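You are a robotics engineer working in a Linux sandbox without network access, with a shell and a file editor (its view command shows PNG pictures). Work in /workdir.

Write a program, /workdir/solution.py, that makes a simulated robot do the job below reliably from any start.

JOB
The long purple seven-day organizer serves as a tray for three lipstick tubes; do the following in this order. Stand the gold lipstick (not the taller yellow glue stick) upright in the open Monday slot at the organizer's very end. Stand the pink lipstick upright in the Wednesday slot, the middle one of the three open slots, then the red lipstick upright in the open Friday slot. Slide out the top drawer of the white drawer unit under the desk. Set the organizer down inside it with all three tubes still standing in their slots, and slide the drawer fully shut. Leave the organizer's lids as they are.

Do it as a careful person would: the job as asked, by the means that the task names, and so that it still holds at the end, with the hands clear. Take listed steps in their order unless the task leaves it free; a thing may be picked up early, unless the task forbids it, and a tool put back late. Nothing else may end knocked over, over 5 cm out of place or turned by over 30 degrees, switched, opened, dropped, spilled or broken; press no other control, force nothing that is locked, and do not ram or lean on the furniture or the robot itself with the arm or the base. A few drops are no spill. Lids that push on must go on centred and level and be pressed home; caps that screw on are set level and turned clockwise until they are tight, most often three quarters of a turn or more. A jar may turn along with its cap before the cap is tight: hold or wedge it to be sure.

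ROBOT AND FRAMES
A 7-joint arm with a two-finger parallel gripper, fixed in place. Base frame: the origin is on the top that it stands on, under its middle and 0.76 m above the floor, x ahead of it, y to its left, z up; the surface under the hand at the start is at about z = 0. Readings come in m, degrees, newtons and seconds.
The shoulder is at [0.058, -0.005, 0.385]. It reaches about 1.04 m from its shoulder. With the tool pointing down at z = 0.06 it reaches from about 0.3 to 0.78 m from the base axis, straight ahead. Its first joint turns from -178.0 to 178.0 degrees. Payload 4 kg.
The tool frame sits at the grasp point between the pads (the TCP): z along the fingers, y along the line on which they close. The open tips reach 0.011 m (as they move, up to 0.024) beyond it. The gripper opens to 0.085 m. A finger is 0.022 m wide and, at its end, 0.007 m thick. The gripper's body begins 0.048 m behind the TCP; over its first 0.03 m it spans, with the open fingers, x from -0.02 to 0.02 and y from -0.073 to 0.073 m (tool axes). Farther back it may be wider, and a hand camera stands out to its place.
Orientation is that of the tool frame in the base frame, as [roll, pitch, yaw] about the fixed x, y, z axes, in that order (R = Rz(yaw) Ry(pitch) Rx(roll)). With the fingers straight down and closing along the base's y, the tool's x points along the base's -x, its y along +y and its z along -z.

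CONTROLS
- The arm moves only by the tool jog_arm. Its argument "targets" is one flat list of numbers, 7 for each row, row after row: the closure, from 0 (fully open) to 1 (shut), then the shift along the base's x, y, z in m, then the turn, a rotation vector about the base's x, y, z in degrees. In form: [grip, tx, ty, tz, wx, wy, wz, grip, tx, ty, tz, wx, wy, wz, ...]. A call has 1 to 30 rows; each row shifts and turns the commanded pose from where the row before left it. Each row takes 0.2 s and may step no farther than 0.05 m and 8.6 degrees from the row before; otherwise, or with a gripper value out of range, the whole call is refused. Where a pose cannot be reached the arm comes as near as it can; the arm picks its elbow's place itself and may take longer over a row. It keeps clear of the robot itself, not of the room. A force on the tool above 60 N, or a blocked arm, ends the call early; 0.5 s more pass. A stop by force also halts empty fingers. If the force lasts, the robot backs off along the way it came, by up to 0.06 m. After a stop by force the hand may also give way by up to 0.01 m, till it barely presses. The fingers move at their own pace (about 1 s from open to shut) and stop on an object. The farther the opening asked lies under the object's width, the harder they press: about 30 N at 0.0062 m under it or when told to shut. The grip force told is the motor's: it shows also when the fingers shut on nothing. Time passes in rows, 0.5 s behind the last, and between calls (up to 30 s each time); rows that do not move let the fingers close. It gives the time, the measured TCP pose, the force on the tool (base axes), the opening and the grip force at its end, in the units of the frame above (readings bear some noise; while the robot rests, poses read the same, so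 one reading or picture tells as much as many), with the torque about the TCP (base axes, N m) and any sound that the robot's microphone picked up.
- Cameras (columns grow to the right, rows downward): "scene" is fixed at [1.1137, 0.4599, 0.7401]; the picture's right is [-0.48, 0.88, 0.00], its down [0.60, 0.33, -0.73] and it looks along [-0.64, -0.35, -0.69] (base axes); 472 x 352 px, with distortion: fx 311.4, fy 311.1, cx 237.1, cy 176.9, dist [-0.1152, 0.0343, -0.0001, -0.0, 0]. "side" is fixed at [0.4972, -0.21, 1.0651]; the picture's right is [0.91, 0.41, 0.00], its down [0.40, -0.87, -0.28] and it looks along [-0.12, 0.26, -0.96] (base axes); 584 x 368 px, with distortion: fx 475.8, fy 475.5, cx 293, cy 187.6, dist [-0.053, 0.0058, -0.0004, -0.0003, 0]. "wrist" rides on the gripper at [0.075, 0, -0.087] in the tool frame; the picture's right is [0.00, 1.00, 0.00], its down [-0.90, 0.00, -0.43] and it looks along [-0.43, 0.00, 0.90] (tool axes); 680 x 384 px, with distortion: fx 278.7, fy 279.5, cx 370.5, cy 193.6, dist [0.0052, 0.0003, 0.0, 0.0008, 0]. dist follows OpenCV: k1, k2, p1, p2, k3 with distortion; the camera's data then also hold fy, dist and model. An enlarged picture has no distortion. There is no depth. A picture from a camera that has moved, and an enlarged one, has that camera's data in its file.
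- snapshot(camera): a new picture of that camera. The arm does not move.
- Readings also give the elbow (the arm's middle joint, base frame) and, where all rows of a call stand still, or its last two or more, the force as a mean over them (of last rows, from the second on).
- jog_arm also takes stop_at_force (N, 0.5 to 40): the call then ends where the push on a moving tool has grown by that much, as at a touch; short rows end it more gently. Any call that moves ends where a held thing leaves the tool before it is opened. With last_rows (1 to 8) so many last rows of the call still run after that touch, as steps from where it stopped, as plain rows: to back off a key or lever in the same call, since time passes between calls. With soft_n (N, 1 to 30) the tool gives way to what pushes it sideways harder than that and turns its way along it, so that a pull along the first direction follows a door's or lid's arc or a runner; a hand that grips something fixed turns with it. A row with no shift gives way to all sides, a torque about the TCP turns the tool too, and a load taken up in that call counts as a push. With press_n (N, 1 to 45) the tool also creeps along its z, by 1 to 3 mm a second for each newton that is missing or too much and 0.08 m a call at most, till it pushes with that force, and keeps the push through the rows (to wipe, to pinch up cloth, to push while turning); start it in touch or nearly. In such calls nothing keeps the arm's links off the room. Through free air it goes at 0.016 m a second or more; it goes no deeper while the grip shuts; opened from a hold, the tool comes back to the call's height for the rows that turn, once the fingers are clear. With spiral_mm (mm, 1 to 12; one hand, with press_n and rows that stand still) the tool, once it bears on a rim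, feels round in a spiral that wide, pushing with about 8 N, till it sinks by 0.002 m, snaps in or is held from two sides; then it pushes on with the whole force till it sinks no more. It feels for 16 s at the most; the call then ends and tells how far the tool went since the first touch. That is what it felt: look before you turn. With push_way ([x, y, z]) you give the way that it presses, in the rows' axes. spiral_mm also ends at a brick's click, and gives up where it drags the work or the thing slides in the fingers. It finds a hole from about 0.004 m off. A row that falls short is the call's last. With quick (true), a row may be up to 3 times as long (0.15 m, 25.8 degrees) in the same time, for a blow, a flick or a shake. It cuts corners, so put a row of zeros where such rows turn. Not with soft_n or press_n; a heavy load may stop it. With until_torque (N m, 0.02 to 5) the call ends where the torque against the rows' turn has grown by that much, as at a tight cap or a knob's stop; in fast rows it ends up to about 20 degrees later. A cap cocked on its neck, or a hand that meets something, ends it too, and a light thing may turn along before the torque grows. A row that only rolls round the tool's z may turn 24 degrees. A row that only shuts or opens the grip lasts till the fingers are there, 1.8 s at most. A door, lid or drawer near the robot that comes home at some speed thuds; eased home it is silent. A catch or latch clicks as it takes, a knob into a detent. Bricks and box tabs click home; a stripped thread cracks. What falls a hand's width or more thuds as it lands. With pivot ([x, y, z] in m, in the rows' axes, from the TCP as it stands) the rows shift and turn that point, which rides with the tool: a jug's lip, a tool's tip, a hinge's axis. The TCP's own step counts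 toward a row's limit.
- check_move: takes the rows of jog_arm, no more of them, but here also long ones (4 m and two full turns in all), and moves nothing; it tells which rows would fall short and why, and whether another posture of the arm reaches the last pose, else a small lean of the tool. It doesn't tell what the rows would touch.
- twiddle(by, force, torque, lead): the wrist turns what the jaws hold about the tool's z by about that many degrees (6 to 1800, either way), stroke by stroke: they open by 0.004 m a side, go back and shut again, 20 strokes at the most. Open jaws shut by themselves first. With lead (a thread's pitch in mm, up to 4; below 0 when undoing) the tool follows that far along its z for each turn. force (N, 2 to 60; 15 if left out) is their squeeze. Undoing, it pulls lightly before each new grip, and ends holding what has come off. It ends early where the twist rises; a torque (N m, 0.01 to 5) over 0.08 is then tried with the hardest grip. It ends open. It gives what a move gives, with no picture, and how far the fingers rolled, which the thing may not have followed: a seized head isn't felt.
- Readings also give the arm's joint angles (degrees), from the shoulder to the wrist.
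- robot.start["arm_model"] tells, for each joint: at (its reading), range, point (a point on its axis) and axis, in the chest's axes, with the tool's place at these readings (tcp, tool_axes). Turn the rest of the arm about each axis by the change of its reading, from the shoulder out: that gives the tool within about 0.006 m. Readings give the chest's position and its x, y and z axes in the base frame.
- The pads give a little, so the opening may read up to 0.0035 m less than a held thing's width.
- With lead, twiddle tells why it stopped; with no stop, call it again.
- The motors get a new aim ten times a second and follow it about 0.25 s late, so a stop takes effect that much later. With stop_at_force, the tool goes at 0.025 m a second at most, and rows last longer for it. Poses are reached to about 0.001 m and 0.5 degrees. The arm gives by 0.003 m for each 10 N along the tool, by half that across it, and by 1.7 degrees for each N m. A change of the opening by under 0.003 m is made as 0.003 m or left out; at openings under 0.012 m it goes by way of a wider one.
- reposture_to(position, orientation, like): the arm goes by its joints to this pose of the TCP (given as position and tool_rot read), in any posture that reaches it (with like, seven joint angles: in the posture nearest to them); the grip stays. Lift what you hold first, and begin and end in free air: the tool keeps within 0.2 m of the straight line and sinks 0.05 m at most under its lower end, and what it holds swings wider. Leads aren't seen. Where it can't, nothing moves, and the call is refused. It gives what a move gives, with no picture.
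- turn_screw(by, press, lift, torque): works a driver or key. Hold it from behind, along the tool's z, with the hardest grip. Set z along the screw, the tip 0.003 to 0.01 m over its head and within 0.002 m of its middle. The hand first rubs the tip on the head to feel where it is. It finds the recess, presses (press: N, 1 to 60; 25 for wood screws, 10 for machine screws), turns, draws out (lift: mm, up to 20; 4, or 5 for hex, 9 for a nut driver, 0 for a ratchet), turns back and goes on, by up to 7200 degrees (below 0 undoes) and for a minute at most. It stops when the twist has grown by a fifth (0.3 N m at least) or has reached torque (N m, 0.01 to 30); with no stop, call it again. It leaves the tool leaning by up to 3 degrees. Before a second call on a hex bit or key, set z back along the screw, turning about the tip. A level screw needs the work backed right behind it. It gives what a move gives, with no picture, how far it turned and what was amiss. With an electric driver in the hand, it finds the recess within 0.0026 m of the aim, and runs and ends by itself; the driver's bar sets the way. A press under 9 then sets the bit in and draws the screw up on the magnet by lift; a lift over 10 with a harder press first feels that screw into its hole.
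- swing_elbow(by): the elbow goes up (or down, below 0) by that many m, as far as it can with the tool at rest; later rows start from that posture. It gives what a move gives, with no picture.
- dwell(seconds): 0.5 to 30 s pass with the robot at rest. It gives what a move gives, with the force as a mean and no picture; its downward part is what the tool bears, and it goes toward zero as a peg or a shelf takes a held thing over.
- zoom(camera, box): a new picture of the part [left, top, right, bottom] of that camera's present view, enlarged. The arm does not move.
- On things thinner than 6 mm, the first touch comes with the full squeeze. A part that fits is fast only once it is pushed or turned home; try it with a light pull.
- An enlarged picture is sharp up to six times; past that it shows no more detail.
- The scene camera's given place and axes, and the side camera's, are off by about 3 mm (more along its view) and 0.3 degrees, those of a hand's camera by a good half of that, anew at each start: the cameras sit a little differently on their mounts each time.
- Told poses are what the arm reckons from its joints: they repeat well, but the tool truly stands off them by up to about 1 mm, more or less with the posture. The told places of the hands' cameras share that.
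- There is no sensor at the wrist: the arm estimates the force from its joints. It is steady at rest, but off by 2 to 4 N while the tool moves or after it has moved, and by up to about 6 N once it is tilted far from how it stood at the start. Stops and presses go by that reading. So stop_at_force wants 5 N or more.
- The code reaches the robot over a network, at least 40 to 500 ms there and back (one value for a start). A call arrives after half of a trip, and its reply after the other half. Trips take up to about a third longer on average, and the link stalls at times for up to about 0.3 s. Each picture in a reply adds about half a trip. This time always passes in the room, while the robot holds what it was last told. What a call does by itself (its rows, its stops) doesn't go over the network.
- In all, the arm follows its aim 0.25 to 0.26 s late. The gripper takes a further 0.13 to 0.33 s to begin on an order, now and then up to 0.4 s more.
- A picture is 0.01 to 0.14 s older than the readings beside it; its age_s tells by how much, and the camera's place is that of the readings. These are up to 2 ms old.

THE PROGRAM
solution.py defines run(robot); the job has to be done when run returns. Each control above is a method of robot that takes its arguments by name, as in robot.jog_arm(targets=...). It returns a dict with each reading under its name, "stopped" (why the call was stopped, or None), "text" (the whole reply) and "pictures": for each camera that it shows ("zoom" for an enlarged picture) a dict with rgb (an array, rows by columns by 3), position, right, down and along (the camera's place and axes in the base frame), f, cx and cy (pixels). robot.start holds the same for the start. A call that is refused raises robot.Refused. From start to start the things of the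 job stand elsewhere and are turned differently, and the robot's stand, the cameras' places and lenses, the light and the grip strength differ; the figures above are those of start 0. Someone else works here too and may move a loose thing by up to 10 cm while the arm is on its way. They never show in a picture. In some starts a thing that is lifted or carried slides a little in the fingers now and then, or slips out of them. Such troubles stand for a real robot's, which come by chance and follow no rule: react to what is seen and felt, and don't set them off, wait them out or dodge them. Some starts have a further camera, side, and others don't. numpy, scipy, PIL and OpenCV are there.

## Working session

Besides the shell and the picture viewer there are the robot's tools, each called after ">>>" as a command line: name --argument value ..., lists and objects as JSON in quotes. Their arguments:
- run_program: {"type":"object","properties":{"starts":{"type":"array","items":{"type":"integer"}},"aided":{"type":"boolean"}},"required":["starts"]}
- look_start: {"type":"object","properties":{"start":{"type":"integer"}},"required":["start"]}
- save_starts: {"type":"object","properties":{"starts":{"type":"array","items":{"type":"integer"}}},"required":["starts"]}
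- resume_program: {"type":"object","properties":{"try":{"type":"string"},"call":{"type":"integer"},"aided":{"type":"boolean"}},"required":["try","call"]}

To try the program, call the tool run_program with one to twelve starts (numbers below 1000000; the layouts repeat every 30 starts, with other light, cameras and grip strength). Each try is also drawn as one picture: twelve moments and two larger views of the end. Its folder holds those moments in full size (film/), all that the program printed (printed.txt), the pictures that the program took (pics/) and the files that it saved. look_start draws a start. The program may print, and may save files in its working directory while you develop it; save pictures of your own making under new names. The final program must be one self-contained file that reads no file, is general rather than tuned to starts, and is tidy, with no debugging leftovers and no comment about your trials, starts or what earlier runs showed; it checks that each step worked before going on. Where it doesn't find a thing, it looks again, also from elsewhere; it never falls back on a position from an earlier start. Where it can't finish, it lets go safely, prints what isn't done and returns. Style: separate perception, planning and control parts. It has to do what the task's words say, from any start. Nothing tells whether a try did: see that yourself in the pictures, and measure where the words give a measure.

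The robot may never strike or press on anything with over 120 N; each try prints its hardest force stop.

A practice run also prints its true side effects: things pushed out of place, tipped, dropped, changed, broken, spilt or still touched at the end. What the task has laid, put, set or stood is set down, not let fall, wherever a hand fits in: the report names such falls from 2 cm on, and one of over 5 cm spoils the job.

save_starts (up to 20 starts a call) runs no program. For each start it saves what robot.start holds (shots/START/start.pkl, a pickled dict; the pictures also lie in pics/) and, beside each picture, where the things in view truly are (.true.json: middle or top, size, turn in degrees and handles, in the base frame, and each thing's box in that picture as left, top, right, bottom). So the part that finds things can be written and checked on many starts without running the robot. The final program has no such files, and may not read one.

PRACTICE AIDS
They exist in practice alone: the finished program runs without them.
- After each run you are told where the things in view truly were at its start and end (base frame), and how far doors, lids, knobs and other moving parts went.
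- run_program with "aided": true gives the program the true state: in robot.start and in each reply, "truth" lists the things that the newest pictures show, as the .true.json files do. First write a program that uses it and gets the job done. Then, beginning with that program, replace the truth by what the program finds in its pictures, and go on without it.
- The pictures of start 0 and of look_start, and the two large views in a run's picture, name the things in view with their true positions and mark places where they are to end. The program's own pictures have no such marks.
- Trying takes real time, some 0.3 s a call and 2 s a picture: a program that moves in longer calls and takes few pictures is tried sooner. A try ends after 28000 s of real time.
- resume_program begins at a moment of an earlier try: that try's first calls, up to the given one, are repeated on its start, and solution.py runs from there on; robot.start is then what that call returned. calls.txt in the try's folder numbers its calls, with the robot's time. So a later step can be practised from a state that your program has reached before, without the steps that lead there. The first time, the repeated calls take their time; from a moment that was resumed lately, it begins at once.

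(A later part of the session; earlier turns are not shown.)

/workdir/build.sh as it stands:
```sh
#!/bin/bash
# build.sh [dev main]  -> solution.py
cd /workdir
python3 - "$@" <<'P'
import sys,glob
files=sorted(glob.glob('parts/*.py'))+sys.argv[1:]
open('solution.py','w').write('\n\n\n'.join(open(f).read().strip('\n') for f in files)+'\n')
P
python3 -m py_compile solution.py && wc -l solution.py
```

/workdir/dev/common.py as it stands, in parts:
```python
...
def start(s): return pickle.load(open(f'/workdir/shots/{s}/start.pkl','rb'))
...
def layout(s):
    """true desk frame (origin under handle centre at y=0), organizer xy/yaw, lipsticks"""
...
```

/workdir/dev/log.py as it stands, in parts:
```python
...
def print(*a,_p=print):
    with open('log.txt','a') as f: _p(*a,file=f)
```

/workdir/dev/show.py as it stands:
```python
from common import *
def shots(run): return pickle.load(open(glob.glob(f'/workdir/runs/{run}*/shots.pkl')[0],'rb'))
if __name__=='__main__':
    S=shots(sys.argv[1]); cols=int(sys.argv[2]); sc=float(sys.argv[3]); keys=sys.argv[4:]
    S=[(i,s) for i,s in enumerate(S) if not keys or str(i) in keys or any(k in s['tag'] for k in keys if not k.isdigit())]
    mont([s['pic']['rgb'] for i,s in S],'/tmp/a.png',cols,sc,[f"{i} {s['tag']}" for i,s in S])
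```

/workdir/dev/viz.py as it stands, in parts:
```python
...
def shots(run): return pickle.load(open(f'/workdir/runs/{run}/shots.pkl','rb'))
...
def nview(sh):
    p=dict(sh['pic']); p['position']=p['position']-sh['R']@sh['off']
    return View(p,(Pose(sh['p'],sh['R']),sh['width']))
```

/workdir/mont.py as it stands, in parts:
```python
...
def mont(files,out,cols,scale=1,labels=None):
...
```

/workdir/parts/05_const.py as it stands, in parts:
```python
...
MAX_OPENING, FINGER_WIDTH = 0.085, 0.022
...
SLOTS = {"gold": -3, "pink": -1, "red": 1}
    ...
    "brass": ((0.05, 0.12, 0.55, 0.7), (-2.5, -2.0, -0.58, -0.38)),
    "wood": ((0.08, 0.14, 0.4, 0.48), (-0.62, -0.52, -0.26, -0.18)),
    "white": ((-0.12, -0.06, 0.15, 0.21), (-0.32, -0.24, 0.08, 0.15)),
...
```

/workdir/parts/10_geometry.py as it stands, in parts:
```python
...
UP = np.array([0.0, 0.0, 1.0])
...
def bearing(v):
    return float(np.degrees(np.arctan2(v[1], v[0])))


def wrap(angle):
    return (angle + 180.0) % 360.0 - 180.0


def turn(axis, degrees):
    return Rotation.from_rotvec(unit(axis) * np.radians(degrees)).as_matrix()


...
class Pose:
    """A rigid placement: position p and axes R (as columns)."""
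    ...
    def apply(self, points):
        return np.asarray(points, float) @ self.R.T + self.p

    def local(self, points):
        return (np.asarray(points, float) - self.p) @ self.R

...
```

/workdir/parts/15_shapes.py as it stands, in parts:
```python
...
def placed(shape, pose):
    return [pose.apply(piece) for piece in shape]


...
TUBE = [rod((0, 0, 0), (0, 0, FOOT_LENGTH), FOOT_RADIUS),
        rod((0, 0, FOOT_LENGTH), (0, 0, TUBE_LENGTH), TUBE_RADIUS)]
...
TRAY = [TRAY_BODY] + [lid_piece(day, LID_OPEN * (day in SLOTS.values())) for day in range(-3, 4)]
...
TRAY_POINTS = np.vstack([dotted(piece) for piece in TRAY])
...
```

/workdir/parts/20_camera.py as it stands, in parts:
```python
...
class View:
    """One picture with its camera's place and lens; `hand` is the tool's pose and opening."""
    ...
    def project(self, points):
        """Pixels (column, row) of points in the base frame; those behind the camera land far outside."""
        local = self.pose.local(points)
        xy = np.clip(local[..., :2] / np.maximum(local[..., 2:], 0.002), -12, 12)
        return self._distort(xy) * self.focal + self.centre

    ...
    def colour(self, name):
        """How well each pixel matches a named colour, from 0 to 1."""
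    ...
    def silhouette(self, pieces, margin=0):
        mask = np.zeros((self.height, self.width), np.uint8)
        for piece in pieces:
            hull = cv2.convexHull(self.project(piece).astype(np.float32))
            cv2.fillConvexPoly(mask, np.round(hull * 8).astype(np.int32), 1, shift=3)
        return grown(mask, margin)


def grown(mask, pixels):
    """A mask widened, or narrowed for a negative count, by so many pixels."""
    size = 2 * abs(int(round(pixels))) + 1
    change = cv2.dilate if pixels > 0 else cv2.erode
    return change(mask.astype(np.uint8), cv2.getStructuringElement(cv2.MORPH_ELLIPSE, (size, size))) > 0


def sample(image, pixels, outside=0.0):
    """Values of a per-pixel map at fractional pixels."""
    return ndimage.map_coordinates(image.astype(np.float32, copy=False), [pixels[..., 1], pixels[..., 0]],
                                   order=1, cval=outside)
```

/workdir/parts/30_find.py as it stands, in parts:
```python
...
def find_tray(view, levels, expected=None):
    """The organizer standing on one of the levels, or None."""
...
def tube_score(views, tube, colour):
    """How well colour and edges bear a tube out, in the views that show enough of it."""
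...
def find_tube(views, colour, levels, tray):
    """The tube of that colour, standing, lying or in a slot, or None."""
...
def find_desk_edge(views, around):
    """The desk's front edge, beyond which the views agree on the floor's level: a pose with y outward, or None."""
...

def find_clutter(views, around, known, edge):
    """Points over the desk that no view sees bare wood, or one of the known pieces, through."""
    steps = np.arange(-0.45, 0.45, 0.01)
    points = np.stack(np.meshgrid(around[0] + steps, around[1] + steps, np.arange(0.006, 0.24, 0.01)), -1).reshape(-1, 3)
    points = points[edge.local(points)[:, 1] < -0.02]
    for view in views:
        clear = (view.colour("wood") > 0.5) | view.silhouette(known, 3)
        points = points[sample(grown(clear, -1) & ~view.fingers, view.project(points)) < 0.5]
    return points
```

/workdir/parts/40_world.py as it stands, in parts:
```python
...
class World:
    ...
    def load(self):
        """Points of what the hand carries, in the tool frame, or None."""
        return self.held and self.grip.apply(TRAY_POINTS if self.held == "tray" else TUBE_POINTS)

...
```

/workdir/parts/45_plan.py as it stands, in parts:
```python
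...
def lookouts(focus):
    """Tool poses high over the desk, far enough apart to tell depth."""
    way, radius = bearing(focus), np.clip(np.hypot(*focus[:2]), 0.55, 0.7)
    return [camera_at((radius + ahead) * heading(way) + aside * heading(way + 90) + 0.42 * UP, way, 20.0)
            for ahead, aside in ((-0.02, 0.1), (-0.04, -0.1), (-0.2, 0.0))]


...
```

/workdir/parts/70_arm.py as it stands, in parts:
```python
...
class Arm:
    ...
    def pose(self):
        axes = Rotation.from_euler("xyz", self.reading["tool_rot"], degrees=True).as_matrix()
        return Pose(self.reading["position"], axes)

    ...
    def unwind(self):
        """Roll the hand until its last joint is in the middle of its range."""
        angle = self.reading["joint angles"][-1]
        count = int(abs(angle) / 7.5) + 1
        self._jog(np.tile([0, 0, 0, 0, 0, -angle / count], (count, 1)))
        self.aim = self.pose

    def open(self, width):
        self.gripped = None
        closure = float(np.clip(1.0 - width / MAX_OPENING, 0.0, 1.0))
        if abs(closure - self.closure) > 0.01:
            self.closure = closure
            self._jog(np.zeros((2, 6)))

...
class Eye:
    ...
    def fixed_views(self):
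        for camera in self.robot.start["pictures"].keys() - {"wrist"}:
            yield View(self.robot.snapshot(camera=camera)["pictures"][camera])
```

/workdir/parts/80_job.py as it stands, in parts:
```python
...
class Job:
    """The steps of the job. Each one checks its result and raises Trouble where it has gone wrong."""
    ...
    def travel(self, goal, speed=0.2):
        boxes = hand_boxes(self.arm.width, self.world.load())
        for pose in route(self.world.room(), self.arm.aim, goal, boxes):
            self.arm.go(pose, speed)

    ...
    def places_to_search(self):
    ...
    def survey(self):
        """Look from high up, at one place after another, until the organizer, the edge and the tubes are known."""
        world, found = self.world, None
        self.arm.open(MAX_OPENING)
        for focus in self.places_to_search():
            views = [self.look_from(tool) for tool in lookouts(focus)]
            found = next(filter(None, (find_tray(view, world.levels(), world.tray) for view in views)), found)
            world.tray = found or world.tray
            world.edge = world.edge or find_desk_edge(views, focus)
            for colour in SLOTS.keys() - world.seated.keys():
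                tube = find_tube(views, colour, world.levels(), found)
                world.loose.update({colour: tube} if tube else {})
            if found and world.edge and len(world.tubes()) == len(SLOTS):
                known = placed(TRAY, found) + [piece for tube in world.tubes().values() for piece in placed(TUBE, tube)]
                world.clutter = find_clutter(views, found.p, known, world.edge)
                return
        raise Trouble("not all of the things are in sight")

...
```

View /tmp/a.png

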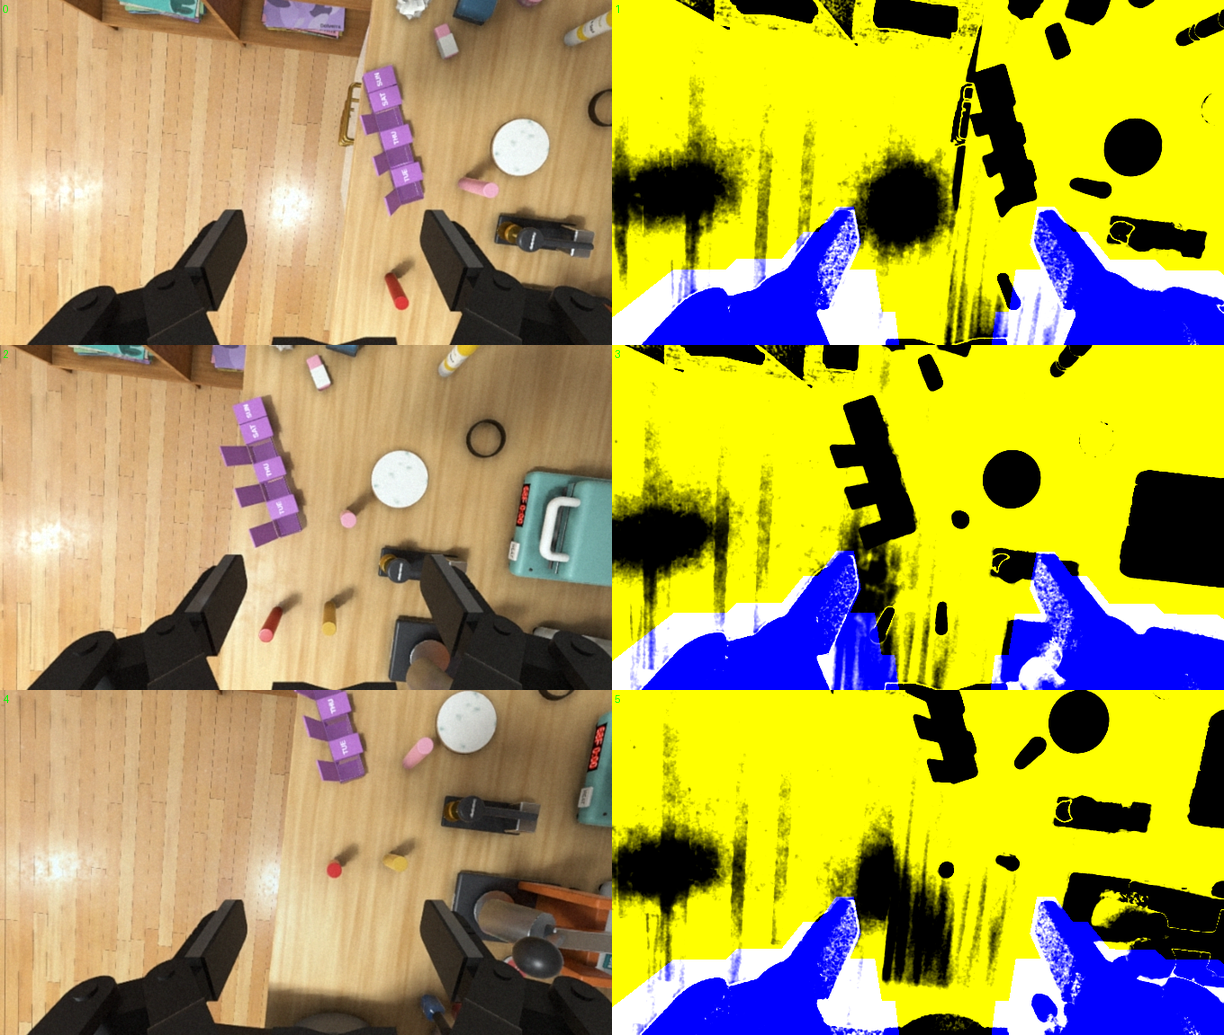

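```bash
cd /workdir && python3 - <<'P'
s=open('parts/30_find.py').read()
a=s.index('def find_clutter(')
s=s[:a]+'''def find_clutter(views, around, known, edge):
    """Points over the desk that several views show, and none with bare wood or a known piece behind them."""
    steps = np.arange(-0.45, 0.45, 0.01)
    grid = np.stack(np.meshgrid(around[0] + steps, around[1] + steps, np.arange(0.008, 0.24, 0.01)), -1)
    shown, cleared = np.zeros(grid.shape[:3]), edge.local(grid)[..., 1] > -0.02
    for view in views:
        pixels = view.project(grid)
        clear = grown((view.colour("wood") > 0.5) | view.silhouette(known, 3), -1) & ~view.fingers
        shown += sample(~view.fingers, pixels)
        cleared |= sample(clear, pixels) > 0.5
    labels = ndimage.label((shown > 1.5) & ~cleared, np.ones((3, 3, 3)))[0]
    return grid[(labels > 0) & (np.bincount(labels.ravel())[labels] > 8)]
'''
open('parts/30_find.py','w').write(s)
s=open('parts/05_const.py').read()
s=s.replace('"wood": ((0.08, 0.14, 0.4, 0.48), (-0.62, -0.52, -0.26, -0.18))','"wood": ((0.05, 0.1, 0.4, 0.48), (-0.62, -0.52, -0.22, -0.14))')
open('parts/05_const.py','w').write(s)
s=open('parts/80_job.py').read()
s=s.replace("world.clutter = find_clutter(views, found.p, known, world.edge)","world.clutter = find_clutter(views + list(self.eye.fixed_views()), found.p, known, world.edge)")
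s=s.replace("""        world, found = self.world, None
        self.arm.open(MAX_OPENING)""","""        world, found = self.world, None
        self.arm.open(0.02)""")
open('parts/80_job.py','w').write(s)
s=open('parts/45_plan.py').read()
s=s.replace("+ 0.42 * UP, way, 20.0)","+ 0.45 * UP, way, 20.0)").replace("((-0.02, 0.1), (-0.04, -0.1), (-0.2, 0.0))","((-0.04, 0.1), (-0.06, -0.1), (-0.24, 0.0))")
open('parts/45_plan.py','w').write(s)
P
cat > dev/sv.py <<'P'
def run(robot):
    import pickle
    job=Job(robot); job.arm.unwind(); job.arm.open(0.02); shots=[]
    focus=next(job.places_to_search())
    for tool in lookouts(focus):
        job.travel(tool); p=robot.snapshot(camera='wrist')['pictures']['wrist']; a=job.arm
        shots.append(dict(tag='wrist',pic=p,p=a.pose.p,R=a.pose.R,width=a.width,off=np.zeros(3),focus=focus))
    for c in robot.start['pictures']:
        if c!='wrist': shots.append(dict(tag=c,pic=robot.snapshot(camera=c)['pictures'][c]))
    pickle.dump(shots,open('shots.pkl','wb'))
P
./build.sh dev/sv.py
```

```text
1528 solution.py
```

>>> run_program --starts '[1,6,8,17,21,23,25,14]' --aided true

```text
start 1: the program ran to its end; ended at 24 s after 15 calls; force stops 0; side effects: none; picture: runs/010_start1/film.png
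truly, at the start (base frame, m): lipstick middle [0.49, -0.05, 0.033], turned 0.0 degrees; pill organizer Monday cell top [0.632, 0.11, 0.004], turned -13.0 degrees; lipstick middle [0.65, -0.06, 0.033], turned 0.0 degrees; pill organizer Wednesday cell top [0.693, 0.096, 0.004], turned -13.0 degrees; lipstick middle [0.47, 0.04, 0.033], turned 0.0 degrees; pill organizer Friday cell top [0.753, 0.082, 0.004], turned -13.0 degrees; desk top drawer middle [0.765, -0.13, -0.171], slid to 0.0 (shut 0.0, open 0.447); pill organizer middle [0.723, 0.089, 0.01], turned -13.0 degrees; badge press lever middle [0.43, -0.207, 0.117], turned to -0.0 degrees (shut 0.0, open 21.0); seal embosser lever middle [0.58, -0.168, 0.046], turned to -0.0 degrees (shut 0.0, open 7.0); badge press middle [0.43, -0.25, 0.07], turned 180.0 degrees; lipstick cap middle [0.49, -0.05, 0.052], turned 0.0 degrees; seal embosser middle [0.58, -0.19, 0.02], turned 180.0 degrees; lipstick cap middle [0.65, -0.06, 0.052], turned 0.0 degrees; heat press start button middle [0.625, -0.338, 0.017], slid to -0.0 (shut 0.0, open 0.002); silver ring middle [0.47, -0.365, 0.004], turned -180.0 degrees
truly, at the end (base frame, m): lipstick middle [0.49, -0.05, 0.033], turned 0.0 degrees; pill organizer Monday cell top [0.632, 0.11, 0.004], turned -13.0 degrees; lipstick middle [0.65, -0.06, 0.033], turned 0.0 degrees; pill organizer Wednesday cell top [0.693, 0.096, 0.004], turned -13.0 degrees; lipstick middle [0.47, 0.04, 0.033], turned 0.0 degrees; pill organizer Friday cell top [0.753, 0.082, 0.004], turned -13.0 degrees; desk top drawer middle [0.765, -0.13, -0.171], slid to 0.0 (shut 0.0, open 0.447); pill organizer middle [0.723, 0.089, 0.01], turned -13.0 degrees; lipstick cap middle [0.47, 0.04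, 0.052], turned 0.0 degrees; lipstick cap middle [0.49, -0.05, 0.052], turned 0.0 degrees; badge press lever middle [0.43, -0.207, 0.117], turned to -0.0 degrees (shut 0.0, open 21.0); pill organizer monday lid middle [0.64, 0.143, 0.039], turned to 125.0 degrees (shut 0.0, open 125.0); lipstick cap middle [0.65, -0.06, 0.052], turned 0.0 degrees; nail polish cap middle [0.25, -0.155, 0.057], turned 180.0 degrees; seal embosser lever middle [0.58, -0.168, 0.046], turned to -0.0 degrees (shut 0.0, open 7.0); pill organizer tuesday lid middle [0.662, 0.1, 0.022], turned to -0.0 degrees (shut 0.0, open 125.0)
truly, parts that move: desk top drawer slides from 0 (shut) to 447 (open) mm: 0 at the start, 0 to 0 on the way, 0 at the end; badge press lever turns from 0 (shut) to 21 (open) degrees: -0 at the start, -0 to -0 on the way, -0 at the end; seal embosser lever turns from 0 (shut) to 7 (open) degrees: -0 at the start, -0 to -0 on the way, -0 at the end; heat press start button slides from 0 (shut) to 2 (open) mm: -0 at the start, -0 to -0 on the way, -0 at the end; pill organizer monday lid turns from 0 (shut) to 125 (open) degrees: 125 at the start, 125 to 125 on the way, 125 at the end; pill organizer wednesday lid turns from 0 (shut) to 125 (open) degrees: 125 at the start, 125 to 125 on the way, 125 at the end; pill organizer tuesday lid turns from 0 (shut) to 125 (open) degrees: -0 at the start, -0 to -0 on the way, -0 at the end; pill organizer friday lid turns from 0 (shut) to 125 (open) degrees: 125 at the start, 125 to 125 on the way, 125 at the end

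start 6: the program ran to its end; ended at 17 s after 14 calls; force stops 0; side effects: none; picture: runs/010_start6/film.png
truly, at the start (base frame, m): lipstick middle [0.49, -0.05, 0.033], turned 0.0 degrees; pill organizer Monday cell top [0.763, 0.122, 0.004], turned -108.0 degrees; lipstick middle [0.65, -0.06, 0.033], turned 0.0 degrees; pill organizer Wednesday cell top [0.744, 0.063, 0.004], turned -108.0 degrees; lipstick middle [0.47, 0.04, 0.033], turned 0.0 degrees; pill organizer Friday cell top [0.726, 0.003, 0.004], turned -108.0 degrees; desk top drawer middle [0.765, -0.13, -0.171], slid to 0.0 (shut 0.0, open 0.447); pill organizer middle [0.735, 0.033, 0.01], turned -108.0 degrees; lipstick cap middle [0.47, 0.04, 0.052], turned 0.0 degrees; lipstick cap middle [0.49, -0.05, 0.052], turned 0.0 degrees; lipstick cap middle [0.65, -0.06, 0.052], turned 0.0 degrees; pill organizer tuesday lid middle [0.751, 0.093, 0.022], turned to -0.0 degrees (shut 0.0, open 125.0); pill organizer thursday lid middle [0.732, 0.034, 0.022], turned to -0.0 degrees (shut 0.0, open 125.0); badge press lever middle [0.43, -0.207, 0.117], turned to -0.0 degrees (shut 0.0, open 21.0); pill organizer saturday lid middle [0.713, -0.025, 0.022], turned to -0.0 degrees (shut 0.0, open 125.0); pill organizer wednesday lid middle [0.777, 0.052, 0.039], turned to 125.0 degrees (shut 0.0, open 125.0)
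truly, at the end (base frame, m): lipstick middle [0.49, -0.05, 0.033], turned 0.0 degrees; pill organizer Monday cell top [0.763, 0.122, 0.004], turned -108.0 degrees; lipstick middle [0.65, -0.06, 0.033], turned 0.0 degrees; pill organizer Wednesday cell top [0.744, 0.063, 0.004], turned -108.0 degrees; lipstick middle [0.47, 0.04, 0.033], turned 0.0 degrees; pill organizer Friday cell top [0.726, 0.003, 0.004], turned -108.0 degrees; desk top drawer middle [0.765, -0.13, -0.171], slid to 0.0 (shut 0.0, open 0.447); pill organizer middle [0.735, 0.033, 0.01], turned -108.0 degrees; lipstick cap middle [0.47, 0.04, 0.052], turned 0.0 degrees; lipstick cap middle [0.49, -0.05, 0.052], turned 0.0 degrees; badge press lever middle [0.43, -0.207, 0.117], turned to -0.0 degrees (shut 0.0, open 21.0); nail polish cap middle [0.25, -0.155, 0.057], turned 180.0 degrees; lipstick cap middle [0.65, -0.06, 0.052], turned 0.0 degrees; seal embosser lever middle [0.58, -0.168, 0.046], turned to -0.0 degrees (shut 0.0, open 7.0); badge blank middle [0.33, -0.174, 0.005], turned -162.0 degrees; nail polish bottle middle [0.25, -0.155, 0.023], turned 180.0 degrees
truly, parts that move: desk top drawer slides from 0 (shut) to 447 (open) mm: 0 at the start, 0 to 0 on the way, 0 at the end; pill organizer tuesday lid turns from 0 (shut) to 125 (open) degrees: -0 at the start, -0 to -0 on the way, -0 at the end; pill organizer thursday lid turns from 0 (shut) to 125 (open) degrees: -0 at the start, -0 to -0 on the way, -0 at the end; badge press lever turns from 0 (shut) to 21 (open) degrees: -0 at the start, -0 to -0 on the way, -0 at the end; pill organizer saturday lid turns from 0 (shut) to 125 (open) degrees: -0 at the start, -0 to -0 on the way, -0 at the end; pill organizer wednesday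 lid turns from 0 (shut) to 125 (open) degrees: 125 at the start, 125 to 125 on the way, 125 at the end; pill organizer monday lid turns from 0 (shut) to 125 (open) degrees: 125 at the start, 125 to 125 on the way, 125 at the end; pill organizer friday lid turns from 0 (shut) to 125 (open) degrees: 125 at the start, 125 to 125 on the way, 125 at the end

start 8: the program ran to its end; ended at 18 s after 14 calls; force stops 0; side effects: none; picture: runs/010_start8/film.png
truly, at the start (base frame, m): lipstick middle [0.44, -0.05, 0.033], turned 0.0 degrees; pill organizer Monday cell top [0.519, 0.097, 0.004], turned -82.0 degrees; lipstick middle [0.6, -0.06, 0.033], turned 0.0 degrees; pill organizer Wednesday cell top [0.528, 0.036, 0.004], turned -82.0 degrees; lipstick middle [0.42, 0.04, 0.033], turned 0.0 degrees; pill organizer Friday cell top [0.538, -0.026, 0.004], turned -82.0 degrees; desk top drawer middle [0.715, -0.13, -0.171], slid to 0.0 (shut 0.0, open 0.447); pill organizer middle [0.533, 0.005, 0.01], turned -82.0 degrees; lipstick cap middle [0.42, 0.04, 0.052], turned 0.0 degrees
truly, at the end (base frame, m): lipstick middle [0.44, -0.05, 0.033], turned 0.0 degrees; pill organizer Monday cell top [0.519, 0.097, 0.004], turned -82.0 degrees; lipstick middle [0.6, -0.06, 0.033], turned 0.0 degrees; pill organizer Wednesday cell top [0.528, 0.036, 0.004], turned -82.0 degrees; lipstick middle [0.42, 0.04, 0.033], turned 0.0 degrees; pill organizer Friday cell top [0.538, -0.026, 0.004], turned -82.0 degrees; desk top drawer middle [0.715, -0.13, -0.171], slid to 0.0 (shut 0.0, open 0.447); pill organizer middle [0.533, 0.005, 0.01], turned -82.0 degrees; badge press lever middle [0.38, -0.207, 0.117], turned to -0.0 degrees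 (shut 0.0, open 21.0); lipstick cap middle [0.42, 0.04, 0.052], turned 0.0 degrees; nail polish cap middle [0.2, -0.155, 0.057], turned 180.0 degrees; lipstick cap middle [0.44, -0.05, 0.052], turned 0.0 degrees; top coat cap middle [0.14, -0.18, 0.057], turned 180.0 degrees; gel polish cap middle [0.19, -0.21, 0.057], turned -180.0 degrees; nail polish bottle middle [0.2, -0.155, 0.023], turned 180.0 degrees; badge blank middle [0.28, -0.174, 0.005], turned -162.0 degrees
truly, parts that move: desk top drawer slides from 0 (shut) to 447 (open) mm: 0 at the start, 0 to 0 on the way, 0 at the end; pill organizer monday lid turns from 0 (shut) to 125 (open) degrees: 125 at the start, 125 to 125 on the way, 125 at the end; pill organizer wednesday lid turns from 0 (shut) to 125 (open) degrees: 125 at the start, 125 to 125 on the way, 125 at the end; pill organizer tuesday lid turns from 0 (shut) to 125 (open) degrees: -0 at the start, -0 to -0 on the way, -0 at the end; pill organizer thursday lid turns from 0 (shut) to 125 (open) degrees: -0 at the start, -0 to -0 on the way, -0 at the end; pill organizer friday lid turns from 0 (shut) to 125 (open) degrees: 125 at the start, 125 to 125 on the way, 125 at the end; badge press lever turns from 0 (shut) to 21 (open) degrees: -0 at the start, -0 to -0 on the way, -0 at the end; seal embosser lever turns from 0 (shut) to 7 (open) degrees: -0 at the start, -0 to -0 on the way, -0 at the end

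start 17: the program ran to its end; ended at 19 s after 12 calls; force stops 0; side effects: none; picture: runs/010_start17/film.png
truly, at the start (base frame, m): lipstick middle [0.347, 0.276, 0.033], turned 45.0 degrees; pill organizer Monday cell top [0.294, 0.41, 0.004], turned 53.0 degrees; lipstick middle [0.467, 0.382, 0.033], turned 45.0 degrees; pill organizer Wednesday cell top [0.331, 0.46, 0.004], turned 53.0 degrees; lipstick middle [0.269, 0.325, 0.033], turned 45.0 degrees; pill organizer Friday cell top [0.369, 0.509, 0.004], turned 53.0 degrees; desk top drawer middle [0.598, 0.413, -0.171], slid to 0.0 (shut 0.0, open 0.447); pill organizer middle [0.35, 0.484, 0.01], turned 53.0 degrees; badge press lever middle [0.415, 0.122, 0.117], turned to -0.0 degrees (shut 0.0, open 21.0); badge press middle [0.445, 0.092, 0.07], turned -135.0 degrees; seal embosser lever middle [0.494, 0.256, 0.046], turned to -0.0 degrees (shut 0.0, open 7.0); jewelry cleaner lid middle [0.593, -0.086, 0.094], turned to -0.0 degrees (shut 0.0, open 105.0); jewelry cleaner start button middle [0.517, -0.057, 0.042], slid to -0.0 (shut 0.0, open 0.002); gel polish cap middle [0.283, -0.014, 0.057], turned -135.0 degrees; nail polish cap middle [0.251, 0.032, 0.057], turned -135.0 degrees; lipstick cap middle [0.347, 0.276, 0.052], turned 45.0 degrees
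truly, at the end (base frame, m): lipstick middle [0.347, 0.276, 0.033], turned 45.0 degrees; pill organizer Monday cell top [0.294, 0.41, 0.004], turned 53.0 degrees; lipstick middle [0.467, 0.382, 0.033], turned 45.0 degrees; pill organizer Wednesday cell top [0.331, 0.46, 0.004], turned 53.0 degrees; lipstick middle [0.269, 0.325, 0.033], turned 45.0 degrees; pill organizer Friday cell top [0.369, 0.509, 0.004], turned 53.0 degrees; desk top drawer middle [0.598, 0.413, -0.171], slid to 0.0 (shut 0.0, open 0.447); pill organizer middle [0.35, 0.484, 0.01], turned 53.0 degrees; lipstick cap middle [0.269, 0.325, 0.052], turned 45.0 degrees; lipstick cap middle [0.347, 0.276, 0.052], turned 45.0 degrees; badge press lever middle [0.415, 0.122, 0.117], turned to -0.0 degrees (shut 0.0, open 21.0); pill organizer monday lid middle [0.267, 0.431, 0.039], turned to 125.0 degrees (shut 0.0, open 125.0); nail polish cap middle [0.251, 0.032, 0.057], turned -135.0 degrees; pill organizer tuesday lid middle [0.315, 0.433, 0.022], turned to -0.0 degrees (shut 0.0, open 125.0); pill organizer wednesday lid middle [0.304, 0.48, 0.039], turned to 125.0 degrees (shut 0.0, open 125.0); nail polish bottle middle [0.251, 0.032, 0.023], turned -135.0 degrees
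truly, parts that move: desk top drawer slides from 0 (shut) to 447 (open) mm: 0 at the start, 0 to 0 on the way, 0 at the end; badge press lever turns from 0 (shut) to 21 (open) degrees: -0 at the start, -0 to -0 on the way, -0 at the end; seal embosser lever turns from 0 (shut) to 7 (open) degrees: -0 at the start, -0 to -0 on the way, -0 at the end; jewelry cleaner lid turns from 0 (shut) to 105 (open) degrees: -0 at the start, -0 to -0 on the way, -0 at the end; jewelry cleaner start button slides from 0 (shut) to 2 (open) mm: -0 at the start, -0 to -0 on the way, -0 at the end; pill organizer monday lid turns from 0 (shut) to 125 (open) degrees: 125 at the start, 125 to 125 on the way, 125 at the end; pill organizer wednesday lid turns from 0 (shut) to 125 (open) degrees: 125 at the start, 125 to 125 on the way, 125 at the end; pill organizer friday lid turns from 0 (shut) to 125 (open) degrees: 125 at the start, 125 to 125 on the way, 125 at the end

start 21: the program ran to its end; ended at 20 s after 15 calls; force stops 0; side effects: none; picture: runs/010_start21/film.png
truly, at the start (base frame, m): lipstick middle [0.311, 0.24, 0.033], turned 45.0 degrees; pill organizer Monday cell top [0.484, 0.487, 0.004], turned -168.0 degrees; lipstick middle [0.431, 0.346, 0.033], turned 45.0 degrees; pill organizer Wednesday cell top [0.424, 0.473, 0.004], turned -168.0 degrees; lipstick middle [0.233, 0.29, 0.033], turned 45.0 degrees; pill organizer Friday cell top [0.363, 0.46, 0.004], turned -168.0 degrees; desk top drawer middle [0.563, 0.378, -0.171], slid to 0.0 (shut 0.0, open 0.447); pill organizer middle [0.393, 0.467, 0.01], turned -168.0 degrees; badge press lever middle [0.38, 0.087, 0.117], turned to -0.0 degrees (shut 0.0, open 21.0); seal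 embosser lever middle [0.459, 0.22, 0.046], turned to -0.0 degrees (shut 0.0, open 7.0); seal embosser middle [0.474, 0.205, 0.02], turned -135.0 degrees; lipstick cap middle [0.431, 0.346, 0.052], turned 45.0 degrees; heat press start button middle [0.611, 0.132, 0.017], slid to -0.0 (shut 0.0, open 0.002); badge press middle [0.41, 0.056, 0.07], turned -135.0 degrees; lipstick cap middle [0.311, 0.24, 0.052], turned 45.0 degrees; heat press platen middle [0.716, 0.09, 0.059], turned to -0.0 degrees (shut 0.0, open 80.0)
truly, at the end (base frame, m): lipstick middle [0.311, 0.24, 0.033], turned 45.0 degrees; pill organizer Monday cell top [0.484, 0.487, 0.004], turned -168.0 degrees; lipstick middle [0.431, 0.346, 0.033], turned 45.0 degrees; pill organizer Wednesday cell top [0.424, 0.473, 0.004], turned -168.0 degrees; lipstick middle [0.233, 0.29, 0.033], turned 45.0 degrees; pill organizer Friday cell top [0.363, 0.46, 0.004], turned -168.0 degrees; desk top drawer middle [0.563, 0.378, -0.171], slid to 0.0 (shut 0.0, open 0.447); pill organizer middle [0.393, 0.467, 0.01], turned -168.0 degrees; lipstick cap middle [0.233, 0.29, 0.052], turned 45.0 degrees; lipstick cap middle [0.311, 0.24, 0.052], turned 45.0 degrees; badge press lever middle [0.38, 0.087, 0.117], turned to -0.0 degrees (shut 0.0, open 21.0); lipstick cap middle [0.431, 0.346, 0.052], turned 45.0 degrees; nail polish cap middle [0.216, -0.004, 0.057], turned -135.0 degrees; pill organizer friday lid middle [0.37, 0.427, 0.039], turned to 125.0 degrees (shut 0.0, open 125.0); pill organizer sunday lid middle [0.302, 0.449, 0.022], turned to -0.0 degrees (shut 0.0, open 125.0); seal embosser lever middle [0.459, 0.22, 0.046], turned to -0.0 degrees (shut 0.0, open 7.0)
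truly, parts that move: desk top drawer slides from 0 (shut) to 447 (open) mm: 0 at the start, 0 to 0 on the way, 0 at the end; badge press lever turns from 0 (shut) to 21 (open) degrees: -0 at the start, -0 to -0 on the way, -0 at the end; seal embosser lever turns from 0 (shut) to 7 (open) degrees: -0 at the start, -0 to -0 on the way, -0 at the end; heat press start button slides from 0 (shut) to 2 (open) mm: -0 at the start, -0 to -0 on the way, -0 at the end; heat press platen turns from 0 (shut) to 80 (open) degrees: -0 at the start, -0 to -0 on the way, -0 at the end; pill organizer sunday lid turns from 0 (shut) to 125 (open) degrees: -0 at the start, -0 to -0 on the way, -0 at the end; pill organizer friday lid turns from 0 (shut) to 125 (open) degrees: 125 at the start, 125 to 125 on the way, 125 at the end; pill organizer saturday lid turns from 0 (shut) to 125 (open) degrees: -0 at the start, -0 to -0 on the way, -0 at the end

start 23: the program ran to its end; ended at 21 s after 13 calls; force stops 0; side effects: none; picture: runs/010_start23/film.png
truly, at the start (base frame, m): lipstick middle [0.49, -0.05, 0.033], turned 0.0 degrees; pill organizer Monday cell top [0.551, 0.104, 0.004], turned -1.0 degrees; lipstick middle [0.65, -0.06, 0.033], turned 0.0 degrees; pill organizer Wednesday cell top [0.613, 0.103, 0.004], turned -1.0 degrees; lipstick middle [0.47, 0.04, 0.033], turned 0.0 degrees; pill organizer Friday cell top [0.675, 0.103, 0.004], turned -1.0 degrees; desk top drawer middle [0.765, -0.13, -0.171], slid to 0.0 (shut 0.0, open 0.447); pill organizer middle [0.644, 0.103, 0.01], turned -1.0 degrees; lipstick cap middle [0.47, 0.04, 0.052], turned 0.0 degrees; pill organizer monday lid middle [0.551, 0.138, 0.039], turned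 to 125.0 degrees (shut 0.0, open 125.0); pill organizer wednesday lid middle [0.613, 0.137, 0.039], turned to 125.0 degrees (shut 0.0, open 125.0); pill organizer tuesday lid middle [0.582, 0.101, 0.022], turned to -0.0 degrees (shut 0.0, open 125.0); lipstick cap middle [0.49, -0.05, 0.052], turned 0.0 degrees; pill organizer thursday lid middle [0.644, 0.1, 0.022], turned to -0.0 degrees (shut 0.0, open 125.0); pill organizer friday lid middle [0.675, 0.137, 0.039], turned to 125.0 degrees (shut 0.0, open 125.0); lipstick cap middle [0.65, -0.06, 0.052], turned 0.0 degrees
truly, at the end (base frame, m): lipstick middle [0.49, -0.05, 0.033], turned 0.0 degrees; pill organizer Monday cell top [0.551, 0.104, 0.004], turned -1.0 degrees; lipstick middle [0.65, -0.06, 0.033], turned 0.0 degrees; pill organizer Wednesday cell top [0.613, 0.103, 0.004], turned -1.0 degrees; lipstick middle [0.47, 0.04, 0.033], turned 0.0 degrees; pill organizer Friday cell top [0.675, 0.103, 0.004], turned -1.0 degrees; desk top drawer middle [0.765, -0.13, -0.171], slid to 0.0 (shut 0.0, open 0.447); pill organizer middle [0.644, 0.103, 0.01], turned -1.0 degrees; lipstick cap middle [0.47, 0.04, 0.052], turned 0.0 degrees; lipstick cap middle [0.49, -0.05, 0.052], turned 0.0 degrees; badge press lever middle [0.43, -0.207, 0.117], turned to -0.0 degrees (shut 0.0, open 21.0); pill organizer monday lid middle [0.551, 0.138, 0.039], turned to 125.0 degrees (shut 0.0, open 125.0); nail polish cap middle [0.25, -0.155, 0.057], turned 180.0 degrees; pill organizer tuesday lid middle [0.582, 0.101, 0.022], turned to -0.0 degrees (shut 0.0, open 125.0); pill organizer wednesday lid middle [0.613, 0.137, 0.039], turned to 125.0 degrees (shut 0.0, open 125.0); nail polish bottle middle [0.25, -0.155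, 0.023], turned 180.0 degrees
truly, parts that move: desk top drawer slides from 0 (shut) to 447 (open) mm: 0 at the start, 0 to 0 on the way, 0 at the end; pill organizer monday lid turns from 0 (shut) to 125 (open) degrees: 125 at the start, 125 to 125 on the way, 125 at the end; pill organizer wednesday lid turns from 0 (shut) to 125 (open) degrees: 125 at the start, 125 to 125 on the way, 125 at the end; pill organizer tuesday lid turns from 0 (shut) to 125 (open) degrees: -0 at the start, -0 to -0 on the way, -0 at the end; pill organizer thursday lid turns from 0 (shut) to 125 (open) degrees: -0 at the start, -0 to -0 on the way, -0 at the end; pill organizer friday lid turns from 0 (shut) to 125 (open) degrees: 125 at the start, 125 to 125 on the way, 125 at the end; pill organizer saturday lid turns from 0 (shut) to 125 (open) degrees: -0 at the start, -0 to -0 on the way, -0 at the end; badge press lever turns from 0 (shut) to 21 (open) degrees: -0 at the start, -0 to -0 on the way, -0 at the end

start 25: the program ran to its end; ended at 20 s after 12 calls; force stops 0; side effects: none; picture: runs/010_start25/film.png
truly, at the start (base frame, m): lipstick middle [0.39, -0.05, 0.033], turned 0.0 degrees; pill organizer Monday cell top [0.436, -0.003, 0.004], turned 15.0 degrees; lipstick middle [0.55, -0.06, 0.033], turned 0.0 degrees; pill organizer Wednesday cell top [0.496, 0.012, 0.004], turned 15.0 degrees; lipstick middle [0.37, 0.04, 0.033], turned 0.0 degrees; pill organizer Friday cell top [0.556, 0.028, 0.004], turned 15.0 degrees; desk top drawer middle [0.665, -0.13, -0.171], slid to 0.0 (shut 0.0, open 0.447); pill organizer middle [0.526, 0.02, 0.01], turned 15.0 degrees; pill organizer friday lid middle [0.547, 0.061, 0.039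], turned to 125.0 degrees (shut 0.0, open 125.0); pill organizer wednesday lid middle [0.487, 0.045, 0.039], turned to 125.0 degrees (shut 0.0, open 125.0); lipstick cap middle [0.37, 0.04, 0.052], turned 0.0 degrees; pill organizer monday lid middle [0.427, 0.029, 0.039], turned to 125.0 degrees (shut 0.0, open 125.0); pill organizer thursday lid middle [0.527, 0.017, 0.022], turned to -0.0 degrees (shut 0.0, open 125.0); pill organizer saturday lid middle [0.587, 0.033, 0.022], turned to -0.0 degrees (shut 0.0, open 125.0); pill organizer tuesday lid middle [0.467, 0.001, 0.022], turned to -0.0 degrees (shut 0.0, open 125.0); pill organizer sunday lid middle [0.617, 0.041, 0.022], turned to -0.0 degrees (shut 0.0, open 125.0)
truly, at the end (base frame, m): lipstick middle [0.39, -0.05, 0.033], turned 0.0 degrees; pill organizer Monday cell top [0.436, -0.003, 0.004], turned 15.0 degrees; lipstick middle [0.55, -0.06, 0.033], turned 0.0 degrees; pill organizer Wednesday cell top [0.496, 0.012, 0.004], turned 15.0 degrees; lipstick middle [0.37, 0.04, 0.033], turned 0.0 degrees; pill organizer Friday cell top [0.556, 0.028, 0.004], turned 15.0 degrees; desk top drawer middle [0.665, -0.13, -0.171], slid to 0.0 (shut 0.0, open 0.447); pill organizer middle [0.526, 0.02, 0.01], turned 15.0 degrees; lipstick cap middle [0.37, 0.04, 0.052], turned 0.0 degrees; badge press lever middle [0.33, -0.207, 0.117], turned to -0.0 degrees (shut 0.0, open 21.0); lipstick cap middle [0.39, -0.05, 0.052], turned 0.0 degrees; pill organizer monday lid middle [0.427, 0.029, 0.039], turned to 125.0 degrees (shut 0.0, open 125.0); nail polish cap middle [0.15, -0.155, 0.057], turned 180.0 degrees; pill organizer wednesday lid middle [0.487, 0.045, 0.039], turned to 125.0 degrees (shut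 0.0, open 125.0); pill organizer tuesday lid middle [0.467, 0.001, 0.022], turned to -0.0 degrees (shut 0.0, open 125.0); gel polish cap middle [0.14, -0.21, 0.057], turned -180.0 degrees
truly, parts that move: desk top drawer slides from 0 (shut) to 447 (open) mm: 0 at the start, 0 to 0 on the way, 0 at the end; pill organizer friday lid turns from 0 (shut) to 125 (open) degrees: 125 at the start, 125 to 125 on the way, 125 at the end; pill organizer wednesday lid turns from 0 (shut) to 125 (open) degrees: 125 at the start, 125 to 125 on the way, 125 at the end; pill organizer monday lid turns from 0 (shut) to 125 (open) degrees: 125 at the start, 125 to 125 on the way, 125 at the end; pill organizer thursday lid turns from 0 (shut) to 125 (open) degrees: -0 at the start, -0 to -0 on the way, -0 at the end; pill organizer saturday lid turns from 0 (shut) to 125 (open) degrees: -0 at the start, -0 to -0 on the way, -0 at the end; pill organizer tuesday lid turns from 0 (shut) to 125 (open) degrees: -0 at the start, -0 to -0 on the way, -0 at the end; pill organizer sunday lid turns from 0 (shut) to 125 (open) degrees: -0 at the start, -0 to -0 on the way, -0 at the end

start 14: the program ran to its end; ended at 19 s after 15 calls; force stops 0; side effects: none; picture: runs/010_start14/film.png
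truly, at the start (base frame, m): lipstick middle [0.44, -0.05, 0.033], turned 0.0 degrees; pill organizer Monday cell top [0.574, 0.099, 0.004], turned -20.0 degrees; lipstick middle [0.6, -0.06, 0.033], turned 0.0 degrees; pill organizer Wednesday cell top [0.633, 0.078, 0.004], turned -20.0 degrees; lipstick middle [0.42, 0.04, 0.033], turned 0.0 degrees; pill organizer Friday cell top [0.691, 0.058, 0.004], turned -20.0 degrees; desk top drawer middle [0.715, -0.13, -0.171], slid to 0.0 (shut 0.0, open 0.447); pill organizer middle [0.662, 0.068, 0.01], turned -20.0 degrees; lipstick cap middle [0.42, 0.04, 0.052], turned 0.0 degrees; pill organizer monday lid middle [0.586, 0.131, 0.039], turned to 125.0 degrees (shut 0.0, open 125.0); lipstick cap middle [0.44, -0.05, 0.052], turned 0.0 degrees; pill organizer tuesday lid middle [0.603, 0.086, 0.022], turned to -0.0 degrees (shut 0.0, open 125.0); pill organizer wednesday lid middle [0.644, 0.11, 0.039], turned to 125.0 degrees (shut 0.0, open 125.0)
truly, at the end (base frame, m): lipstick middle [0.44, -0.05, 0.033], turned 0.0 degrees; pill organizer Monday cell top [0.574, 0.099, 0.004], turned -20.0 degrees; lipstick middle [0.6, -0.06, 0.033], turned 0.0 degrees; pill organizer Wednesday cell top [0.633, 0.078, 0.004], turned -20.0 degrees; lipstick middle [0.42, 0.04, 0.033], turned 0.0 degrees; pill organizer Friday cell top [0.691, 0.058, 0.004], turned -20.0 degrees; desk top drawer middle [0.715, -0.13, -0.171], slid to 0.0 (shut 0.0, open 0.447); pill organizer middle [0.662, 0.068, 0.01], turned -20.0 degrees; lipstick cap middle [0.42, 0.04, 0.052], turned 0.0 degrees; lipstick cap middle [0.44, -0.05, 0.052], turned 0.0 degrees; badge press lever middle [0.38, -0.207, 0.117], turned to -0.0 degrees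 (shut 0.0, open 21.0); lipstick cap middle [0.6, -0.06, 0.052], turned 0.0 degrees; pill organizer monday lid middle [0.586, 0.131, 0.039], turned to 125.0 degrees (shut 0.0, open 125.0); pill organizer tuesday lid middle [0.603, 0.086, 0.022], turned to -0.0 degrees (shut 0.0, open 125.0); seal embosser lever middle [0.53, -0.168, 0.046], turned to -0.0 degrees (shut 0.0, open 7.0); nail polish cap middle [0.2, -0.155, 0.057], turned 180.0 degrees
truly, parts that move: desk top drawer slides from 0 (shut) to 447 (open) mm: 0 at the start, 0 to 0 on the way, 0 at the end; pill organizer monday lid turns from 0 (shut) to 125 (open) degrees: 125 at the start, 125 to 125 on the way, 125 at the end; pill organizer tuesday lid turns from 0 (shut) to 125 (open) degrees: -0 at the start, -0 to -0 on the way, -0 at the end; pill organizer wednesday lid turns from 0 (shut) to 125 (open) degrees: 125 at the start, 125 to 125 on the way, 125 at the end; pill organizer friday lid turns from 0 (shut) to 125 (open) degrees: 125 at the start, 125 to 125 on the way, 125 at the end; pill organizer thursday lid turns from 0 (shut) to 125 (open) degrees: -0 at the start, -0 to -0 on the way, -0 at the end; pill organizer saturday lid turns from 0 (shut) to 125 (open) degrees: -0 at the start, -0 to -0 on the way, -0 at the end; seal embosser lever turns from 0 (shut) to 7 (open) degrees: -0 at the start, -0 to -0 on the way, -0 at the end
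```

```bash
cd /workdir/dev && cat > h1.py <<'P'
from viz import *
ims=[];lab=[]
for r in sorted(glob.glob('/workdir/runs/010_*')):
    run=os.path.basename(r); s=int(run.split('start')[1]); S=pickle.load(open(r+'/shots.pkl','rb')); Y=layout(s)
    V=[nview(x) for x in S[:3]]; F=[View(x['pic']) for x in S[3:]]
    T=next(filter(None,(find_tray(v,[0.0]) for v in V)),None); E=find_desk_edge(V,S[0]['focus'])
    tubes={n:find_tube(V,n,[0.0],T) for n in SLOTS}
    print(run,(T.p-[*Y['org'][:2],0]).round(4),round(wrap(T.yaw-Y['yaw']),1),'no edge' if E is None else f"edge {wrap(E.yaw-bearing(Y['along'])):.0f} {(E.p-Y['origin'])@Y['out']:.3f}",[None if t is None else (round(float(np.linalg.norm(t.p-Y['tubes'][n]))*1e3),round(float(tube_score(V,t,n)),2)) for n,t in tubes.items()])
    known=placed(TRAY,T)+[p for t in tubes.values() if t for p in placed(TUBE,t)]
    for FF in (F,F[:1]):
        C=find_clutter(V+FF,T.p,known,E)
        D=Pose(Y['origin'],turn(UP,bearing(Y['along']))); L=D.local(C)
        im=np.zeros((60,90),np.float32)
        for x,y,z in L:
            i,j=int((0.16-y)*100),int((x+0.55)*100)
            if 0<=i<60 and 0<=j<90: im[i,j]=max(im[i,j],z)
        col=cv2.applyColorMap((im/0.24*255).astype(np.uint8),cv2.COLORMAP_JET)[...,::-1].copy(); col[im==0]=0
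        for p in list(Y['tubes'].values())+list(T.apply(TRAY_POINTS[::20])):
            x,y,z=D.local(p); col[int((0.16-y)*100),int((x+0.55)*100)]=255
        ims.append(cv2.resize(col,None,fx=4,fy=4,interpolation=cv2.INTER_NEAREST)); lab.append(f'{s} {len(C)} {len(FF)}')
mont(ims,'/tmp/a.png',4,1,lab)
P
python3 h1.py
```

```text
010_start1 [ 0.0007 -0.0026 -0.0049] 0.2 edge 0 0.125 [(1, 0.93), (1, 0.99), (2, 0.79)]
010_start14 [-0.0035 -0.0008  0.0006] 0.8 edge -4 0.137 [(4, 0.93), (3, 0.98), (3, 0.8)]
010_start17 [-0.0004  0.     -0.0003] -0.3 edge -5 0.128 [(1, 0.94), (1, 0.99), (1, 0.7)]
010_start21 [-0.0012 -0.0018 -0.0006] 0.5 edge 5 0.122 [(2, 0.91), (2, 0.99), (2, 0.79)]
010_start23 [ 0.0005 -0.0022 -0.003 ] 0.8 edge -2 0.122 [(2, 0.94), (0, 1.0), (1, 0.72)]
010_start25 [ 0.0013 -0.0002 -0.0017] -0.3 edge 2 0.145 [(1, 0.92), (1, 0.97), (0, 0.74)]
010_start6 [-0.      0.0001 -0.    ] 0.8 edge 6 0.161 [(1, 0.91), (0, 0.98), (1, 0.78)]
010_start8 [-0.0008  0.0001 -0.0004] 0.9 edge 0 0.147 [(1, 0.88), (2, 0.97), (2, 0.78)]
```

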